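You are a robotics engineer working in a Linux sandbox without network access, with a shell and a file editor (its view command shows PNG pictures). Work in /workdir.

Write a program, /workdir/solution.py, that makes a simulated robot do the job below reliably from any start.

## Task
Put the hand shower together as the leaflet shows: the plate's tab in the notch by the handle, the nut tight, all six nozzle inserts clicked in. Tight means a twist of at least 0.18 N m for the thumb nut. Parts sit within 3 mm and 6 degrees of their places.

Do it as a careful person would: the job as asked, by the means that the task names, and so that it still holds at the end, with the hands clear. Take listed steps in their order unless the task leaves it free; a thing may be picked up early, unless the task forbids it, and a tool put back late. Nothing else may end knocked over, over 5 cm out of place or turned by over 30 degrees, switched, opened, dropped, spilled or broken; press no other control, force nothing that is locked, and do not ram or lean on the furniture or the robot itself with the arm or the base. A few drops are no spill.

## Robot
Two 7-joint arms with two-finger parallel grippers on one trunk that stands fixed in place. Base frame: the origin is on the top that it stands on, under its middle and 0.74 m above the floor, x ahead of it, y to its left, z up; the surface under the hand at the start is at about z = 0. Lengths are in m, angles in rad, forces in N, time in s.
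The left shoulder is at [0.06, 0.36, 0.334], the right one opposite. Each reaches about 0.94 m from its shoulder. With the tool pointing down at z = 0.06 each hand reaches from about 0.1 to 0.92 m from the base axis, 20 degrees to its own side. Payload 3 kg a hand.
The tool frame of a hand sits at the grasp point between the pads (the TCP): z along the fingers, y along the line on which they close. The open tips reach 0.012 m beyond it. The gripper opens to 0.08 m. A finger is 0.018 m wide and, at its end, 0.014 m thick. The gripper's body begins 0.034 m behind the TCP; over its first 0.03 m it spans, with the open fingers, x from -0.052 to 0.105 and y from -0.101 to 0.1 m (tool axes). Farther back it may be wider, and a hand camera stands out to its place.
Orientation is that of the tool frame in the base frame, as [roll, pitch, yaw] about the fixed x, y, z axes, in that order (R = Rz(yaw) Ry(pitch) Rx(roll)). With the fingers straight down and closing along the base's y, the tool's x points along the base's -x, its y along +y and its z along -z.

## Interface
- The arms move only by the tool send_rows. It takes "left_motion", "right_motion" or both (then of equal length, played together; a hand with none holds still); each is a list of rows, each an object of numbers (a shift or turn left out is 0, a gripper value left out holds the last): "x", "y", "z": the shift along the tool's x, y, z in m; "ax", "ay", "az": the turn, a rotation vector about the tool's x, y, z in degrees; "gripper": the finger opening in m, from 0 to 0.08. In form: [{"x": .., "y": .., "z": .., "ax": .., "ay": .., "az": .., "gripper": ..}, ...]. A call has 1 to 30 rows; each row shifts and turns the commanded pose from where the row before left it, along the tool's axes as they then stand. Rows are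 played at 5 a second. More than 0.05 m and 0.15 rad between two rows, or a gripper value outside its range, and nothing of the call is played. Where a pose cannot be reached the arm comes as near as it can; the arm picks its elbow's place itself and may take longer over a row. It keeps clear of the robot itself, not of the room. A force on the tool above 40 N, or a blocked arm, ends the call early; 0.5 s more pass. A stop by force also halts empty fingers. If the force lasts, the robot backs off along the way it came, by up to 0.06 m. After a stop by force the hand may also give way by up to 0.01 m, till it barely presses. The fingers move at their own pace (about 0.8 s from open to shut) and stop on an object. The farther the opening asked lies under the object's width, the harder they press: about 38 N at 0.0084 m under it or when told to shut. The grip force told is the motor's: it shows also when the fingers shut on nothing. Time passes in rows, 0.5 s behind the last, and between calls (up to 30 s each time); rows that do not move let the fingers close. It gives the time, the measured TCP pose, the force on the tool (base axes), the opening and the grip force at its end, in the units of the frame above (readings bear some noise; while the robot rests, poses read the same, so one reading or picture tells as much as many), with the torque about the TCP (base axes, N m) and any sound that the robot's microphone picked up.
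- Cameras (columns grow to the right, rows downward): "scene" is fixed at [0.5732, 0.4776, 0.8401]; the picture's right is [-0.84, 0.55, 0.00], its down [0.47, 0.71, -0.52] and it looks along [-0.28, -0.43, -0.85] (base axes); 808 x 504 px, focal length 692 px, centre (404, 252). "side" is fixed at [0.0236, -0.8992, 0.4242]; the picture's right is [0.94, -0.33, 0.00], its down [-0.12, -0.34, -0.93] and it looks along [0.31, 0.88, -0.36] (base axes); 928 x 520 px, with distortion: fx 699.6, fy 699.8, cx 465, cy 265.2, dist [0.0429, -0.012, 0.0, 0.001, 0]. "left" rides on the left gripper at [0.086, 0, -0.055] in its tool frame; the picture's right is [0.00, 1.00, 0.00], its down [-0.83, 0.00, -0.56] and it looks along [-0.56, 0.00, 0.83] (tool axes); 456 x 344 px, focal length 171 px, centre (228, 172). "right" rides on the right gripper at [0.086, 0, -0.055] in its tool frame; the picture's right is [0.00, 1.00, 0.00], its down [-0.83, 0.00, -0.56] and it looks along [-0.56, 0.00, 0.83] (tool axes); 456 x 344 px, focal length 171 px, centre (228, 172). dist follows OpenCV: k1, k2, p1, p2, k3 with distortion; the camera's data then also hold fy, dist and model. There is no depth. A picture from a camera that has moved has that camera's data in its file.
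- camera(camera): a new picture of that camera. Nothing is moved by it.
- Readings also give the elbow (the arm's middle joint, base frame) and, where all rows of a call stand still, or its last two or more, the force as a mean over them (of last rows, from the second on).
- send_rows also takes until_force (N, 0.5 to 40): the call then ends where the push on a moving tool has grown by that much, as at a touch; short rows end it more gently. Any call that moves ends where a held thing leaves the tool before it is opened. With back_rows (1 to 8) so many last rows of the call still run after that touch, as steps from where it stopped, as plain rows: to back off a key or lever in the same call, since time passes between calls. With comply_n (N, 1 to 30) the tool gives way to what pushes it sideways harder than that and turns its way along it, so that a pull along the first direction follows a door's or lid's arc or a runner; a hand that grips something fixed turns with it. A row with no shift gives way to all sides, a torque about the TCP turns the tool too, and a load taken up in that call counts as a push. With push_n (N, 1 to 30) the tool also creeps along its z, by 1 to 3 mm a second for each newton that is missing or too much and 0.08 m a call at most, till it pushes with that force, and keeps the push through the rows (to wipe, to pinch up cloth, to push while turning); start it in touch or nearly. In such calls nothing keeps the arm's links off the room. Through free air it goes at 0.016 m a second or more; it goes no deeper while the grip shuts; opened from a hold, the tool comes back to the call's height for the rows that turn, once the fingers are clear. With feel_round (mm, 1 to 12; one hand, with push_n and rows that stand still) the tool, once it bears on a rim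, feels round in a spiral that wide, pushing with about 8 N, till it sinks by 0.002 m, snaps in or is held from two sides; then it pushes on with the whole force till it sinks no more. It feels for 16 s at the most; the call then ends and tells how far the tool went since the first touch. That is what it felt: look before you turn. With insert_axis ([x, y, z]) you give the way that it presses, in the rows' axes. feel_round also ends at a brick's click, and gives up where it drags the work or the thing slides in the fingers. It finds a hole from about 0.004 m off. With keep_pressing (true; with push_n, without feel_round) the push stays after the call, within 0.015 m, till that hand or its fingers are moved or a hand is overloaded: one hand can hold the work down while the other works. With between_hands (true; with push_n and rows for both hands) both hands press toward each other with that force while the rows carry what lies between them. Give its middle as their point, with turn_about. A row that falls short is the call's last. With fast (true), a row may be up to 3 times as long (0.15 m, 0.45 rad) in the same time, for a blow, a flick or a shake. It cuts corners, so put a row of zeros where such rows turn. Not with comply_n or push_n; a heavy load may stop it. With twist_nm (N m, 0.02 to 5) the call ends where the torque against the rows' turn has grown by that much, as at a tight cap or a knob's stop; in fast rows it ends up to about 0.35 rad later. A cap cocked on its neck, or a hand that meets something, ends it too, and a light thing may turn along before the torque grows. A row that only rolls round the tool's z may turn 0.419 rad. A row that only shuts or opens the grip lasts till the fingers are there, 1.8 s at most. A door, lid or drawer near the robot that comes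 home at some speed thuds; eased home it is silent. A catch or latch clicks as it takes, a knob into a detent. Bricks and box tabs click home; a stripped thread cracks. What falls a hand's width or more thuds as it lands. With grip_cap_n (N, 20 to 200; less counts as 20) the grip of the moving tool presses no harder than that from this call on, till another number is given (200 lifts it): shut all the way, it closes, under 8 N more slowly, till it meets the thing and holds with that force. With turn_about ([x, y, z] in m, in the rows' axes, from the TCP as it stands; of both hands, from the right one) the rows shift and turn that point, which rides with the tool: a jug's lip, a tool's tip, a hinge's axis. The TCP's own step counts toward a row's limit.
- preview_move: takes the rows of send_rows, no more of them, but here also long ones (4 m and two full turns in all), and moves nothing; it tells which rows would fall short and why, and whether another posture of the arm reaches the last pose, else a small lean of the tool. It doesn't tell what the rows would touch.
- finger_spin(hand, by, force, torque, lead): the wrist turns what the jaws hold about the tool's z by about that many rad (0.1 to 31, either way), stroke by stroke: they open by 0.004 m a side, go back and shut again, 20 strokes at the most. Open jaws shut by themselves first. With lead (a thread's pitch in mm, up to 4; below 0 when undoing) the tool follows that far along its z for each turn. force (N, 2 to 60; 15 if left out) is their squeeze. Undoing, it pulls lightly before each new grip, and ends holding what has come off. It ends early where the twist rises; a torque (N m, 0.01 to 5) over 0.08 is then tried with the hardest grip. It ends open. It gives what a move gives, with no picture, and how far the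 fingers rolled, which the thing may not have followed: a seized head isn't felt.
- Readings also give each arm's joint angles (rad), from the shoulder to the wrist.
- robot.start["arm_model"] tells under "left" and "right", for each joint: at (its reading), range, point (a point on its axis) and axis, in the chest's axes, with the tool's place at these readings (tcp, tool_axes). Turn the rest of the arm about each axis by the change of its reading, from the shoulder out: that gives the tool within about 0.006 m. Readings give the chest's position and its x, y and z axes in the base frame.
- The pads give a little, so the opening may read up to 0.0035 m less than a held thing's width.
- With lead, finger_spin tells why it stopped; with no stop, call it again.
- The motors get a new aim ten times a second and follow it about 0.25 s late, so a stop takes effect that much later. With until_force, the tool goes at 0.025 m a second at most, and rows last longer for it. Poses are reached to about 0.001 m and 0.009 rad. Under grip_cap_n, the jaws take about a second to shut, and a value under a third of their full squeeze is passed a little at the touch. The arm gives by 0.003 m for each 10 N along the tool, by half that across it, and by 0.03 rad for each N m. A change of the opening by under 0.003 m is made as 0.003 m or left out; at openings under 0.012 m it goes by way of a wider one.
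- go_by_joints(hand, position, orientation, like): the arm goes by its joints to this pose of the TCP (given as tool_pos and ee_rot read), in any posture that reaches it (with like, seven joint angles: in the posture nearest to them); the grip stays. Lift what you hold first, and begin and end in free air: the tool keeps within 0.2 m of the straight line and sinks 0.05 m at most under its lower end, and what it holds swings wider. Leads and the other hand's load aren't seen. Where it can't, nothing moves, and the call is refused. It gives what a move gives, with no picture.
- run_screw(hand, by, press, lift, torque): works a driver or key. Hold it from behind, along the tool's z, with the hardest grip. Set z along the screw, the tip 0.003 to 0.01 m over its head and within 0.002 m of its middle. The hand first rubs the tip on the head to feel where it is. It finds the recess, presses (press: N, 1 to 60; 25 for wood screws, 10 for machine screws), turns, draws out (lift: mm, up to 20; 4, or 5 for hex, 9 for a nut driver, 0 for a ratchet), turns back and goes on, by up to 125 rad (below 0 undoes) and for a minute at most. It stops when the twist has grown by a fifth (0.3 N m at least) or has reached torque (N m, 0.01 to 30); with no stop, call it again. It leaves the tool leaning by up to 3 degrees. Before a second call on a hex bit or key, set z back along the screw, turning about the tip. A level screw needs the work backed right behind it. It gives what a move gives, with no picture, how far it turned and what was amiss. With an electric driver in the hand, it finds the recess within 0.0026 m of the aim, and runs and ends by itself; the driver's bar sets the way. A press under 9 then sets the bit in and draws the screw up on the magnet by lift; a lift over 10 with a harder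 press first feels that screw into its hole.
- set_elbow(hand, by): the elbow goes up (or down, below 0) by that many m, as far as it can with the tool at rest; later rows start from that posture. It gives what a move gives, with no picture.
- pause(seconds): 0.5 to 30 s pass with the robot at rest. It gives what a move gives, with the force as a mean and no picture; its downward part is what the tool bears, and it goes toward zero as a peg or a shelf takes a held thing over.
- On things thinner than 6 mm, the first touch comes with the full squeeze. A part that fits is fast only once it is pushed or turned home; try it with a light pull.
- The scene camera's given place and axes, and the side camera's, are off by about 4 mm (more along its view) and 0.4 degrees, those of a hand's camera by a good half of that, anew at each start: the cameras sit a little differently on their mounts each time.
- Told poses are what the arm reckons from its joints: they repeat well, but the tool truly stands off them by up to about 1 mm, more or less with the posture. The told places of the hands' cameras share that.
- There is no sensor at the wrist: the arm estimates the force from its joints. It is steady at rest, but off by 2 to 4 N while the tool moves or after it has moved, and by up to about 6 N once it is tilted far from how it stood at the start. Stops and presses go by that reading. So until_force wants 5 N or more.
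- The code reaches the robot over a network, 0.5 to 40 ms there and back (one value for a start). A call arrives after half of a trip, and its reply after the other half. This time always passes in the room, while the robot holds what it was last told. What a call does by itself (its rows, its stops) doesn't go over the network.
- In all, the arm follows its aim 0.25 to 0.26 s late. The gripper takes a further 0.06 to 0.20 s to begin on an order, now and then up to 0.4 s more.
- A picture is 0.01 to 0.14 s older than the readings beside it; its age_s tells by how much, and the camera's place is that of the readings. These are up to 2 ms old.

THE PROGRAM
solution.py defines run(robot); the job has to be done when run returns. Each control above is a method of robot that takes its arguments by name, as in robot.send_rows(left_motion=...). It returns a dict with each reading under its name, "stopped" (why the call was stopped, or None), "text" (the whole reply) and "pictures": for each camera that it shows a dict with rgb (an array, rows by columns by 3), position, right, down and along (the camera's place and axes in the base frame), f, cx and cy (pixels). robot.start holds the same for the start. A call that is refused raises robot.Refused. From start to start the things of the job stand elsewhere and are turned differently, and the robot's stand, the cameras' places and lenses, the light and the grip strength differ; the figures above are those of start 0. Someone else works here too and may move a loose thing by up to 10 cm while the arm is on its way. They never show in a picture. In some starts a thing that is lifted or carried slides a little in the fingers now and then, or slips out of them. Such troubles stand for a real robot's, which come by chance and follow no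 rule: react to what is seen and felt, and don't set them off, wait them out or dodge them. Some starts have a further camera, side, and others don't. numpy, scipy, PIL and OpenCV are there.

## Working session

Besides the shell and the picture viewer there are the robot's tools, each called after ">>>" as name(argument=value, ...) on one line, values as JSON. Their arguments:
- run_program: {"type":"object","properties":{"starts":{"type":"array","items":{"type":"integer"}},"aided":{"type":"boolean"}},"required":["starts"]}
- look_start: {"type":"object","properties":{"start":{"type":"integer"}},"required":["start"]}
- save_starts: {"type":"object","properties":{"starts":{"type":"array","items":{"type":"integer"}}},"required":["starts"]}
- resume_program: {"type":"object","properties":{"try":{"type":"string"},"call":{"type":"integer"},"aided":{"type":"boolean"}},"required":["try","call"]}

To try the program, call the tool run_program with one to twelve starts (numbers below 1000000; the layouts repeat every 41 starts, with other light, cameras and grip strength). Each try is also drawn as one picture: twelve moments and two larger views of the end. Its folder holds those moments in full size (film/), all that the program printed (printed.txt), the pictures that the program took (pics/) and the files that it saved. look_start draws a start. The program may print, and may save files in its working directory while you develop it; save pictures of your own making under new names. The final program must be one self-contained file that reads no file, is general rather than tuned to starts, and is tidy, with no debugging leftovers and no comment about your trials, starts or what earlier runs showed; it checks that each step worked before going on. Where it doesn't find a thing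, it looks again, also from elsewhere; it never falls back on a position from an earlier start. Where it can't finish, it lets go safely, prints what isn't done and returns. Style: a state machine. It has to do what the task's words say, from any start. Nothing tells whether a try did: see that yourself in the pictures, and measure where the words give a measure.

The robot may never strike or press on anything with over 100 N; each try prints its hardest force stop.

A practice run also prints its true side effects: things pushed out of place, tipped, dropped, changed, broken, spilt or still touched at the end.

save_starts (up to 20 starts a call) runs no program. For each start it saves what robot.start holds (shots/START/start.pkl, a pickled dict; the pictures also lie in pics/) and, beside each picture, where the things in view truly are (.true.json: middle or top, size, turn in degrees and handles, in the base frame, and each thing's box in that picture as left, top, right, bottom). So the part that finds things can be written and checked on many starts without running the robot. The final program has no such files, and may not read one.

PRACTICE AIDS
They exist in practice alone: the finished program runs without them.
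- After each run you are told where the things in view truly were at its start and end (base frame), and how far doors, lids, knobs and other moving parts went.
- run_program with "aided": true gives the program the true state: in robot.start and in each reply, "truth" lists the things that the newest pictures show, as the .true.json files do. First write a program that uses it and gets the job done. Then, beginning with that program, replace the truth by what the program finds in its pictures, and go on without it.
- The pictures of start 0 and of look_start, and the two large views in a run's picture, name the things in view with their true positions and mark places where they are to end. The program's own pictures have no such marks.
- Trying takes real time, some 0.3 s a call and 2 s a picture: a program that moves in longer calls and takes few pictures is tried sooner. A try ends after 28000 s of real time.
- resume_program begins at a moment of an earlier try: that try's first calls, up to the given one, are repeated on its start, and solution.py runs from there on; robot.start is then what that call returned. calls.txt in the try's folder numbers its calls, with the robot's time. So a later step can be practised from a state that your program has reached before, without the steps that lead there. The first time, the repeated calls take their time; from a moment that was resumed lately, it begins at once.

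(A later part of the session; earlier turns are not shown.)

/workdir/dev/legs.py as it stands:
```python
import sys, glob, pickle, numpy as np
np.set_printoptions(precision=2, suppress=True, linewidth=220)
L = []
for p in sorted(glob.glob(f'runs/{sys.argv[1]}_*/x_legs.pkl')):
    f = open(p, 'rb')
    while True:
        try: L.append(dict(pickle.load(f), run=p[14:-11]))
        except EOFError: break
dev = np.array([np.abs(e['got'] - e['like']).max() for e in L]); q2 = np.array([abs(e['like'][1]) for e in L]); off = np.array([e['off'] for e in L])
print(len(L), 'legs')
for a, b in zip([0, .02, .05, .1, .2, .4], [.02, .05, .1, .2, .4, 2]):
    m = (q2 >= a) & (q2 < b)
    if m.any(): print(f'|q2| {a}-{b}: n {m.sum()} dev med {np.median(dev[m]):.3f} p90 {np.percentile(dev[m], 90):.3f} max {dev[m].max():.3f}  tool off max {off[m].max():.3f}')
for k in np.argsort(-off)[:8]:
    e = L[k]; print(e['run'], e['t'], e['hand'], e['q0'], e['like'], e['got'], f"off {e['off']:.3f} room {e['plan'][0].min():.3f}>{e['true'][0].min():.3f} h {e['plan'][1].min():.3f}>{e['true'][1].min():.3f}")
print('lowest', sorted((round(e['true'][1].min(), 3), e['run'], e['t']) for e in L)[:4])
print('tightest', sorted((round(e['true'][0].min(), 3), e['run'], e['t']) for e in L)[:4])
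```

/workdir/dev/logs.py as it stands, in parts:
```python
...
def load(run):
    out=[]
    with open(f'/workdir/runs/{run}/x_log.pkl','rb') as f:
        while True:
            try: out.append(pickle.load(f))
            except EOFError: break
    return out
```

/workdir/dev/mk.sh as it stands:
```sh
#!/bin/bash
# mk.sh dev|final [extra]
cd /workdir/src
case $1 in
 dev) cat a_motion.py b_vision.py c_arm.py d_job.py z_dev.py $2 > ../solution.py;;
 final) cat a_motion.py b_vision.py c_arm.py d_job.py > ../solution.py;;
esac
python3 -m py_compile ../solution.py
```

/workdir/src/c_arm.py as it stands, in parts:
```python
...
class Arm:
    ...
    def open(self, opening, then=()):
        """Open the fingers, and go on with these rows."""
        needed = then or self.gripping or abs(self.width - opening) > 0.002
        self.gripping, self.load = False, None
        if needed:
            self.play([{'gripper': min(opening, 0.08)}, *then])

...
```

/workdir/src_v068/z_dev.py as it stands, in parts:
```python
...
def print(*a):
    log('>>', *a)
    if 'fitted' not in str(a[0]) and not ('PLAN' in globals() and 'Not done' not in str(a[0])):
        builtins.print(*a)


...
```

>>> run_program(starts=[22,31,25,13,0,35,40,8], aided=true)

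```text
start 22: the program ran to its end; ended at 277 s after 216 calls; force stops 0; side effects: none; picture: runs/069_start22/film.png
truly, at the start (base frame, m): shower body middle [0.19, -0.191, 0.028], turned -96.0 degrees; flow disc middle [0.161, 0.045, 0.005], turned -130.0 degrees; rotor middle [0.173, 0.146, 0.006], turned -91.0 degrees; face plate middle [0.35, -0.003, 0.01], turned -71.0 degrees; spray ring middle [0.296, 0.161, 0.004], turned -75.0 degrees; nozzle insert middle [0.349, -0.325, 0.015], turned -90.0 degrees; nozzle insert middle [0.349, -0.38, 0.015], turned -90.0 degrees; nozzle insert middle [0.349, -0.435, 0.015], turned -90.0 degrees; nozzle insert middle [0.401, -0.325, 0.015], turned -90.0 degrees; nozzle insert middle [0.401, -0.38, 0.015], turned -90.0 degrees; nozzle insert middle [0.401, -0.435, 0.015], turned -90.0 degrees; thumb nut middle [0.186, -0.366, 0.006], turned -73.0 degrees; leaflet middle [0.571, -0.022, 0.133], turned -82.0 degrees
truly, at the end (base frame, m): shower body middle [0.271, 0.041, 0.028], turned -113.0 degrees; face plate middle [0.298, 0.106, 0.04], turned -113.0 degrees; spray ring middle [0.3, 0.11, 0.044], turned -150.0 degrees; nozzle insert middle [0.349, -0.325, 0.015], turned -90.0 degrees; nozzle insert middle [0.349, -0.38, 0.015], turned -90.0 degrees; nozzle insert middle [0.349, -0.435, 0.015], turned -90.0 degrees; nozzle insert middle [0.401, -0.325, 0.015], turned -90.0 degrees; nozzle insert middle [0.401, -0.38, 0.015], turned -90.0 degrees; nozzle insert middle [0.401, -0.435, 0.015], turned -90.0 degrees; thumb nut middle [0.359, 0.228, 0.006], turned 24.0 degrees; leaflet middle [0.571, -0.022, 0.133], turned -82.0 degrees
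lift_out: the right arm finds no way there
lift_out: no grip on the thumb nut: the fingers are 0.000 apart
lift_out: the right arm finds no way there
lift_out: the thumb nut is no longer there
NUT HANDED OVER 5

start 31: the program ran to its end; ended at 243 s after 209 calls; force stops 0; side effects: none; picture: runs/069_start31/film.png
truly, at the start (base frame, m): shower body middle [0.207, -0.247, 0.028], turned -90.0 degrees; flow disc middle [0.148, -0.025, 0.005], turned -104.0 degrees; rotor middle [0.232, 0.023, 0.006], turned -83.0 degrees; face plate middle [0.334, -0.001, 0.01], turned -82.0 degrees; spray ring middle [0.333, 0.142, 0.004], turned -118.0 degrees; nozzle insert middle [0.349, -0.375, 0.015], turned -90.0 degrees; nozzle insert middle [0.349, -0.43, 0.015], turned -90.0 degrees; nozzle insert middle [0.349, -0.485, 0.015], turned -90.0 degrees; nozzle insert middle [0.401, -0.375, 0.015], turned -90.0 degrees; nozzle insert middle [0.401, -0.43, 0.015], turned -90.0 degrees; nozzle insert middle [0.401, -0.485, 0.015], turned -90.0 degrees; thumb nut middle [0.13, -0.454, 0.006], turned -122.0 degrees; leaflet middle [0.568, -0.159, 0.133], turned -90.0 degrees
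truly, at the end (base frame, m): shower body middle [0.28, 0.039, 0.028], turned -104.0 degrees; flow disc middle [0.298, 0.109, 0.017], turned -89.0 degrees; rotor middle [0.298, 0.109, 0.027], turned -110.0 degrees; face plate middle [0.298, 0.107, 0.04], turned -103.0 degrees; spray ring middle [0.299, 0.111, 0.044], turned -177.0 degrees; nozzle insert middle [0.349, -0.375, 0.015], turned -90.0 degrees; nozzle insert middle [0.349, -0.43, 0.015], turned -90.0 degrees; nozzle insert middle [0.349, -0.485, 0.015], turned -90.0 degrees; nozzle insert middle [0.401, -0.375, 0.015], turned -90.0 degrees; nozzle insert middle [0.401, -0.43, 0.015], turned -90.0 degrees; nozzle insert middle [0.401, -0.485, 0.015], turned -90.0 degrees; thumb nut middle [0.397, 0.206, 0.006], turned -16.0 degrees; leaflet middle [0.568, -0.159, 0.133], turned -90.0 degrees
the plate's tab has missed the notch
lift_out: the fingers do not get round the thumb nut
NUT HANDED OVER 2

start 25: the program ran to its end; ended at 216 s after 178 calls; force stops 0; side effects: none; picture: runs/069_start25/film.png
truly, at the start (base frame, m): shower body middle [0.245, -0.287, 0.028], turned -99.0 degrees; flow disc middle [0.209, -0.099, 0.005], turned -100.0 degrees; rotor middle [0.311, 0.051, 0.006], turned -66.0 degrees; face plate middle [0.346, -0.062, 0.01], turned -81.0 degrees; spray ring middle [0.221, 0.038, 0.004], turned -60.0 degrees; nozzle insert middle [0.349, -0.425, 0.015], turned -90.0 degrees; nozzle insert middle [0.349, -0.48, 0.015], turned -90.0 degrees; nozzle insert middle [0.349, -0.535, 0.015], turned -90.0 degrees; nozzle insert middle [0.401, -0.425, 0.015], turned -90.0 degrees; nozzle insert middle [0.401, -0.48, 0.015], turned -90.0 degrees;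 nozzle insert middle [0.401, -0.535, 0.015], turned -90.0 degrees; thumb nut middle [0.108, -0.515, 0.006], turned -62.0 degrees; leaflet middle [0.559, -0.243, 0.133], turned -95.0 degrees
truly, at the end (base frame, m): shower body middle [0.288, 0.036, 0.028], turned -98.0 degrees; flow disc middle [0.299, 0.108, 0.017], turned -100.0 degrees; rotor middle [0.299, 0.108, 0.027], turned -51.0 degrees; face plate middle [0.298, 0.106, 0.04], turned -98.0 degrees; spray ring middle [0.299, 0.11, 0.044], turned -106.0 degrees; nozzle insert middle [0.349, -0.425, 0.015], turned -90.0 degrees; nozzle insert middle [0.349, -0.48, 0.015], turned -90.0 degrees; nozzle insert middle [0.349, -0.535, 0.015], turned -90.0 degrees; nozzle insert middle [0.401, -0.425, 0.015], turned -90.0 degrees; nozzle insert middle [0.401, -0.48, 0.015], turned -90.0 degrees; nozzle insert middle [0.401, -0.535, 0.015], turned -90.0 degrees; thumb nut middle [0.396, 0.209, 0.006], turned 58.0 degrees
NUT HANDED OVER 1

start 13: the program ran to its end; ended at 342 s after 270 calls; force stops 0; side effects: none; picture: runs/069_start13/film.png
truly, at the start (base frame, m): shower body middle [0.2, -0.243, 0.028], turned -90.0 degrees; flow disc middle [0.069, -0.083, 0.005], turned -110.0 degrees; rotor middle [0.089, 0.004, 0.006], turned -87.0 degrees; face plate middle [0.298, 0.043, 0.01], turned -58.0 degrees; spray ring middle [0.115, 0.167, 0.004], turned -88.0 degrees; nozzle insert middle [0.299, -0.375, 0.015], turned -90.0 degrees; nozzle insert middle [0.299, -0.43, 0.015], turned -90.0 degrees; nozzle insert middle [0.299, -0.485, 0.015], turned -90.0 degrees; nozzle insert middle [0.351, -0.375, 0.015], turned -90.0 degrees; nozzle insert middle [0.351, -0.43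, 0.015], turned -90.0 degrees; nozzle insert middle [0.351, -0.485, 0.015], turned -90.0 degrees; thumb nut middle [0.063, -0.478, 0.006], turned -52.0 degrees; leaflet middle [0.544, -0.113, 0.133], turned -93.0 degrees
truly, at the end (base frame, m): shower body middle [0.279, 0.039, 0.028], turned -107.0 degrees; flow disc middle [0.3, 0.108, 0.017], turned -115.0 degrees; rotor middle [0.301, 0.109, 0.027], turned -134.0 degrees; face plate middle [0.299, 0.106, 0.04], turned -107.0 degrees; spray ring middle [0.301, 0.11, 0.044], turned -12.0 degrees; nozzle insert middle [0.299, -0.375, 0.015], turned -90.0 degrees; nozzle insert middle [0.299, -0.43, 0.015], turned -90.0 degrees; nozzle insert middle [0.299, -0.485, 0.015], turned -90.0 degrees; nozzle insert middle [0.351, -0.375, 0.015], turned -90.0 degrees; nozzle insert middle [0.351, -0.43, 0.015], turned -90.0 degrees; nozzle insert middle [0.351, -0.485, 0.015], turned -90.0 degrees; thumb nut middle [0.394, 0.212, 0.006], turned 25.0 degrees; leaflet middle [0.544, -0.113, 0.133], turned -93.0 degrees
the flow disc left the fingers
the flow disc is not in its place
pick: the face plate is no longer there
NUT HANDED OVER 1

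start 0: the program ran to its end; ended at 263 s after 215 calls; force stops 0; side effects: none; picture: runs/069_start0/film.png
truly, at the start (base frame, m): shower body middle [0.19, -0.091, 0.028], turned -67.0 degrees; flow disc middle [0.197, 0.118, 0.005], turned -68.0 degrees; rotor middle [0.099, 0.207, 0.006], turned -75.0 degrees; face plate middle [0.346, 0.177, 0.01], turned -63.0 degrees; spray ring middle [0.336, 0.31, 0.004], turned -118.0 degrees; nozzle insert middle [0.349, -0.225, 0.015], turned -90.0 degrees; nozzle insert middle [0.349, -0.28, 0.015], turned -90.0 degrees; nozzle insert middle [0.349, -0.335, 0.015], turned -90.0 degrees; nozzle insert middle [0.401, -0.225, 0.015], turned -90.0 degrees; nozzle insert middle [0.401, -0.28, 0.015], turned -90.0 degrees; nozzle insert middle [0.401, -0.335, 0.015], turned -90.0 degrees; thumb nut middle [0.255, -0.373, 0.006], turned -75.0 degrees; leaflet middle [0.561, -0.108, 0.133], turned -85.0 degrees
truly, at the end (base frame, m): shower body middle [0.256, 0.051, 0.028], turned -125.0 degrees; flow disc middle [0.297, 0.111, 0.017], turned -81.0 degrees; face plate middle [0.297, 0.109, 0.04], turned -125.0 degrees; spray ring middle [0.299, 0.112, 0.044], turned -58.0 degrees; nozzle insert middle [0.349, -0.225, 0.015], turned -90.0 degrees; nozzle insert middle [0.349, -0.28, 0.015], turned -90.0 degrees; nozzle insert middle [0.349, -0.335, 0.015], turned -90.0 degrees; nozzle insert middle [0.401, -0.225, 0.015], turned -90.0 degrees; nozzle insert middle [0.401, -0.28, 0.015], turned -90.0 degrees; nozzle insert middle [0.401, -0.335, 0.015], turned -90.0 degrees; thumb nut middle [0.4, 0.213, 0.006], turned -48.0 degrees; leaflet middle [0.561, -0.108, 0.133], turned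 -85.0 degrees
NUT HANDED OVER 1

start 35: the program ran to its end; ended at 330 s after 270 calls; force stops 0; side effects: none; picture: runs/069_start35/film.png
truly, at the start (base frame, m): shower body middle [0.24, -0.282, 0.028], turned -80.0 degrees; flow disc middle [0.09, -0.178, 0.005], turned -110.0 degrees; rotor middle [0.181, -0.019, 0.006], turned -53.0 degrees; face plate middle [0.352, -0.028, 0.01], turned -92.0 degrees; spray ring middle [0.223, 0.154, 0.004], turned -53.0 degrees; nozzle insert middle [0.349, -0.425, 0.015], turned -90.0 degrees; nozzle insert middle [0.349, -0.48, 0.015], turned -90.0 degrees; nozzle insert middle [0.349, -0.535, 0.015], turned -90.0 degrees; nozzle insert middle [0.401, -0.425, 0.015], turned -90.0 degrees; nozzle insert middle [0.401, -0.48, 0.015], turned -90.0 degrees; nozzle insert middle [0.401, -0.535, 0.015], turned -90.0 degrees; thumb nut middle [0.153, -0.499, 0.006], turned -57.0 degrees; leaflet middle [0.565, -0.233, 0.133], turned -86.0 degrees
truly, at the end (base frame, m): shower body middle [0.281, 0.036, 0.028], turned -102.0 degrees; flow disc middle [0.296, 0.108, 0.017], turned -103.0 degrees; rotor middle [0.296, 0.107, 0.027], turned -33.0 degrees; face plate middle [0.296, 0.105, 0.04], turned -101.0 degrees; spray ring middle [0.297, 0.109, 0.044], turned -96.0 degrees; nozzle insert middle [0.349, -0.425, 0.015], turned -90.0 degrees; nozzle insert middle [0.349, -0.48, 0.015], turned -90.0 degrees; nozzle insert middle [0.349, -0.535, 0.015], turned -90.0 degrees; nozzle insert middle [0.401, -0.425, 0.015], turned -90.0 degrees; nozzle insert middle [0.401, -0.48, 0.015], turned -90.0 degrees; nozzle insert middle [0.401, -0.535, 0.015], turned -90.0 degrees; thumb nut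 middle [0.396, 0.208, 0.006], turned 48.0 degrees
set_down: the flow disc left the fingers
the flow disc is not in its place
the plate's tab has missed the notch
pick: the fingers do not get round the face plate
NUT HANDED OVER 1

start 40: the program ran to its end; ended at 278 s after 223 calls; force stops 0; side effects: none; picture: runs/069_start40/film.png
truly, at the start (base frame, m): shower body middle [0.203, -0.268, 0.028], turned -85.0 degrees; flow disc middle [0.179, -0.07, 0.005], turned -69.0 degrees; rotor middle [0.124, 0.027, 0.006], turned -125.0 degrees; face plate middle [0.347, 0.031, 0.01], turned -85.0 degrees; spray ring middle [0.144, 0.136, 0.004], turned -128.0 degrees; nozzle insert middle [0.299, -0.375, 0.015], turned -90.0 degrees; nozzle insert middle [0.299, -0.43, 0.015], turned -90.0 degrees; nozzle insert middle [0.299, -0.485, 0.015], turned -90.0 degrees; nozzle insert middle [0.351, -0.375, 0.015], turned -90.0 degrees; nozzle insert middle [0.351, -0.43, 0.015], turned -90.0 degrees; nozzle insert middle [0.351, -0.485, 0.015], turned -90.0 degrees; thumb nut middle [0.145, -0.53, 0.006], turned -93.0 degrees; leaflet middle [0.536, -0.245, 0.133], turned -94.0 degrees
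truly, at the end (base frame, m): shower body middle [0.282, 0.041, 0.028], turned -106.0 degrees; rotor middle [0.302, 0.111, 0.027], turned 134.0 degrees; face plate middle [0.302, 0.108, 0.04], turned -106.0 degrees; spray ring middle [0.303, 0.112, 0.044], turned -99.0 degrees; nozzle insert middle [0.299, -0.375, 0.015], turned -90.0 degrees; nozzle insert middle [0.299, -0.43, 0.015], turned -90.0 degrees; nozzle insert middle [0.299, -0.485, 0.015], turned -90.0 degrees; nozzle insert middle [0.351, -0.375, 0.015], turned -90.0 degrees; nozzle insert middle [0.351, -0.43, 0.015], turned -90.0 degrees; nozzle insert middle [0.351, -0.485, 0.015], turned -90.0 degrees; thumb nut middle [0.398, 0.209, 0.006], turned 27.0 degrees
pick: no grip on the spray ring: the fingers are 0.000 apart
pick: the spray ring is no longer there
NUT HANDED OVER 1

start 8: the program ran to its end; ended at 285 s after 232 calls; force stops 0; side effects: none; picture: runs/069_start8/film.png
truly, at the start (base frame, m): shower body middle [0.292, -0.308, 0.028], turned -81.0 degrees; flow disc middle [0.357, -0.068, 0.005], turned -93.0 degrees; rotor middle [0.319, 0.015, 0.006], turned -115.0 degrees; face plate middle [0.444, 0.063, 0.01], turned -94.0 degrees; spray ring middle [0.276, 0.083, 0.004], turned -103.0 degrees; nozzle insert middle [0.399, -0.375, 0.015], turned -90.0 degrees; nozzle insert middle [0.399, -0.43, 0.015], turned -90.0 degrees; nozzle insert middle [0.399, -0.485, 0.015], turned -90.0 degrees; nozzle insert middle [0.451, -0.375, 0.015], turned -90.0 degrees; nozzle insert middle [0.451, -0.43, 0.015], turned -90.0 degrees; nozzle insert middle [0.451, -0.485, 0.015], turned -90.0 degrees; thumb nut middle [0.317, -0.487, 0.006], turned -125.0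 degrees; leaflet middle [0.606, -0.244, 0.133], turned -87.0 degrees
truly, at the end (base frame, m): shower body middle [0.299, 0.034, 0.028], turned -90.0 degrees; flow disc middle [0.299, 0.107, 0.017], turned -103.0 degrees; rotor middle [0.299, 0.107, 0.027], turned -155.0 degrees; face plate middle [0.299, 0.104, 0.04], turned -90.0 degrees; spray ring middle [0.299, 0.109, 0.044], turned -73.0 degrees; nozzle insert middle [0.399, -0.375, 0.015], turned -90.0 degrees; nozzle insert middle [0.399, -0.43, 0.015], turned -90.0 degrees; nozzle insert middle [0.399, -0.485, 0.015], turned -90.0 degrees; nozzle insert middle [0.451, -0.375, 0.015], turned -90.0 degrees; nozzle insert middle [0.451, -0.43, 0.015], turned -90.0 degrees; nozzle insert middle [0.451, -0.485, 0.015], turned -90.0 degrees; thumb nut middle [0.4, 0.211, 0.006], turned -80.0 degrees
pick: no grip on the face plate: the fingers are 0.000 apart
pick: the face plate is no longer there
the face plate left the fingers
the face plate is not in its place
NUT HANDED OVER 1
```

```bash
cd /workdir; python3 dev/legs.py 069; python3 - <<'E'
import glob,pickle,numpy as np,sys
G={}
exec(''.join(open(f'src/{f}.py').read() for f in ('a_motion',)),G)
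np.set_printoptions(precision=2,suppress=True,linewidth=200)
for p in sorted(glob.glob('runs/069_*/x_legs.pkl')):
    f=open(p,'rb');L=[]
    while True:
        try:L.append(pickle.load(f))
        except EOFError:break
    E=[e for e in L if e['load']=='thumb nut']
    P=np.concatenate([G['chain'](np.array([.06,-.36,.334]),np.linspace(e['q0'],e['got'],10))[-1][0] for e in E])
    print(p[9:-11],len(E),'t',round(E[-1]['t']-E[0]['t'],1),'zmax %.3f xmax %.3f'%(P[:,2].max(),P[:,0].max()),'dev',np.array([abs(e['got']-e['like']).max() for e in E]),'room %.3f low %.3f'%(min(e['true'][0].min() for e in E),min(e['true'][1].min() for e in E)))
E
grep -h ">> \|refused" runs/069_*/x_dev.txt | grep -v fitted | cut -c1-120 | sort | uniq -c | sort -rn | head -20
```

```text
593 legs
|q2| 0-0.02: n 23 dev med 0.143 p90 0.410 max 0.733  tool off max 0.003
|q2| 0.02-0.05: n 19 dev med 0.069 p90 0.174 max 0.263  tool off max 0.003
|q2| 0.05-0.1: n 38 dev med 0.053 p90 0.110 max 0.141  tool off max 0.003
|q2| 0.1-0.2: n 130 dev med 0.031 p90 0.063 max 0.139  tool off max 0.003
|q2| 0.2-0.4: n 200 dev med 0.026 p90 0.054 max 0.128  tool off max 0.004
|q2| 0.4-2: n 183 dev med 0.013 p90 0.034 max 0.069  tool off max 0.004
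0 71.1 left [-1.8  -0.31  0.52  2.72  1.78 -0.1   0.91] [-2.1  -0.39  0.87  2.64  2.79 -0.38  0.13] [-2.04 -0.37  0.84  2.65  2.7  -0.39  0.23] off 0.004 room 0.021>0.024 h 0.217>0.218
35 86.0 left [-1.28  0.26  0.59  2.61 -0.54  0.39 -0.82] [-1.96  0.55  1.12  2.43 -1.04  0.55 -1.09] [-1.93  0.51  1.09  2.44 -0.99  0.52 -1.11] off 0.004 room 0.025>0.025 h 0.061>0.063
35 91.5 left [-2.17  0.83  1.47  2.73 -1.31  0.86 -1.15] [-1.83  0.44  1.13  2.55 -0.87  0.68 -0.14] [-1.79  0.41  1.1   2.55 -0.82  0.65 -0.17] off 0.004 room 0.026>0.026 h 0.068>0.065
35 7.0 right [-0.41 -0.69 -0.04  2.7  -0.03  1.12 -0.43] [ 0.36 -0.84 -0.9   2.53 -0.65  1.28 -0.39] [ 0.32 -0.81 -0.87  2.54 -0.62  1.25 -0.41] off 0.003 room -0.008>-0.008 h 0.252>0.252
0 237.3 right [ 0.42 -0.3  -0.94  2.62 -2.05  0.02 -0.85] [ 0.9   0.11 -1.09  2.83 -2.79 -0.28 -0.27] [ 0.77  0.09 -0.95  2.83 -2.86 -0.27 -0.19] off 0.003 room 0.001>0.007 h 0.079>0.079
40 155.0 left [-1.15  0.33 -0.03  1.92  0.01  0.89  0.01] [-1.21 -0.04  0.03  2.96  0.    0.22  0.9 ] [-1.13 -0.04 -0.07  2.96 -0.02  0.23  0.92] off 0.003 room 0.049>0.049 h 0.079>0.080
35 255.7 right [ 0.31 -0.8  -0.87  2.54 -0.62  1.25 -0.41] [ 1.19  0.25  0.    2.29 -0.    0.59 -1.43] [ 1.14  0.25  0.05  2.29 -0.02  0.6  -1.42] off 0.003 room 0.023>0.021 h 0.130>0.131
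22 115.2 left [-1.24  0.29 -0.07  2.24  0.03  0.61  0.23] [-0.72 -0.07  0.02  3.    0.    0.21  0.86] [-0.81 -0.07  0.12  3.    0.02  0.21  0.86] off 0.003 room 0.058>0.058 h 0.079>0.079
lowest [(np.float64(0.058), '35', 104.7), (np.float64(0.059), '13', 99.3), (np.float64(0.059), '13', 105.6), (np.float64(0.06), '22', 230.4)]
tightest [(np.float64(-0.016), '8', 6.8), (np.float64(-0.015), '25', 6.8), (np.float64(-0.014), '40', 7.1), (np.float64(-0.013), '13', 6.3)]
start0 5 t 7.9 zmax 0.115 xmax 0.438 dev [0.03 0.01 0.01 0.03 0.01] room 0.002 low 0.068
start13 6 t 8.8 zmax 0.402 xmax 0.560 dev [0.04 0.03 0.01 0.11 0.03 0.04] room 0.018 low 0.073
start22 7 t 9.7 zmax 0.090 xmax 0.384 dev [0.01 0.4  0.05 0.01 0.01 0.01 0.03] room 0.009 low 0.068
start25 7 t 10.0 zmax 0.093 xmax 0.422 dev [0.11 0.02 0.01 0.01 0.01 0.01 0.01] room 0.002 low 0.074
start31 6 t 8.4 zmax 0.092 xmax 0.445 dev [0.08 0.05 0.02 0.01 0.02 0.03] room 0.020 low 0.063
start35 10 t 14.3 zmax 0.156 xmax 0.440 dev [0.02 0.02 0.03 0.04 0.09 0.01 0.02 0.01 0.01 0.01] room 0.017 low 0.061
start40 9 t 15.2 zmax 0.193 xmax 0.486 dev [0.01 0.03 0.02 0.05 0.02 0.01 0.02 0.01 0.01] room 0.020 low 0.066
start8 5 t 6.0 zmax 0.089 xmax 0.435 dev [0.01 0.05 0.02 0.03 0.  ] room 0.024 low 0.064
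      2 >> the plate's tab has missed the notch
      2 >> the flow disc is not in its place
      2 >> pick: the face plate is no longer there
      2 >> lift_out: the right arm finds no way there
      1 >> the flow disc left the fingers
      1 >> the face plate left the fingers
      1 >> the face plate is not in its place
      1 >> set_down: the flow disc left the fingers
      1 >> pick: the spray ring is no longer there
      1 >> pick: the fingers do not get round the face plate
      1 >> pick: no grip on the spray ring: the fingers are 0.000 apart
      1 >> pick: no grip on the face plate: the fingers are 0.000 apart
      1 >> lift_out: the thumb nut is no longer there
      1 >> lift_out: the fingers do not get round the thumb nut
      1 >> lift_out: no grip on the thumb nut: the fingers are 0.000 apart
      1       refused go_by_joints it found no way there; nothing moved right from [ 0.52  0.23 -0.19  2.83 -0.56 -0.5  -1.83] t
      1       refused go_by_joints it found no way there; nothing moved right from [ 0.35  0.36  0.2   2.53 -1.39 -0.16 -1.16] t
      1       refused go_by_joints it found no way there; nothing moved left from [-0.46  0.24 -0.78  2.64 -1.95 -0.24 -0.18] to
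      1       refused go_by_joints it found no way there; nothing moved left from [-0.35  0.3  -0.72  2.51 -2.24 -0.2   0.56] to
      1       refused go_by_joints it found no way there; nothing moved left from [-0.34  0.3  -0.87  2.6  -2.56 -0.42 -0.69] to
```

```bash
cd /workdir && bash dev/mk.sh final && wc -l solution.py && awk 'length>120' solution.py | wc -l && cp solution.py sol_v070.py && python3 -c "import ast;ast.parse(open('solution.py').read())" && grep -n -i -E "open\(|truth|imwrite|pickle|debug|start [0-9]|trial|TODO" solution.py | head -30
```

```text
1672 solution.py
0
762:            self.open(load.width + 0.01)    # or they would shut on whatever is between them now
838:            self.open(self.width + 0.01)
852:    def open(self, opening, then=()):
1030:            self.hand_work_to(arm).open(part.width + 0.02)
1045:        self.hand_work_to(other if self.vain_searches % 2 or self.setbacks % 9 > 6 else usual).open(part.width + 0.008)
1095:        taker.open(part.width + 0.02)
1103:        (giver if taken else taker).open(part.width + 0.02)
1179:        arm.open(RING.width + 0.02)
1215:        arm.open(0.055)
1268:        arm.open(0.004)
1290:        arm.open(NUT.width + 0.009)
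1337:        self.arm.open(NUT.width + 0.009, then=[{'az': -np.degrees(angle) / 7}] * 7)
1427:        self.arm.open(part.width + 0.02)
1477:            self.hand_work_to(arm).open(part.width + (0.02 if part is PLATE else 0.008))
```

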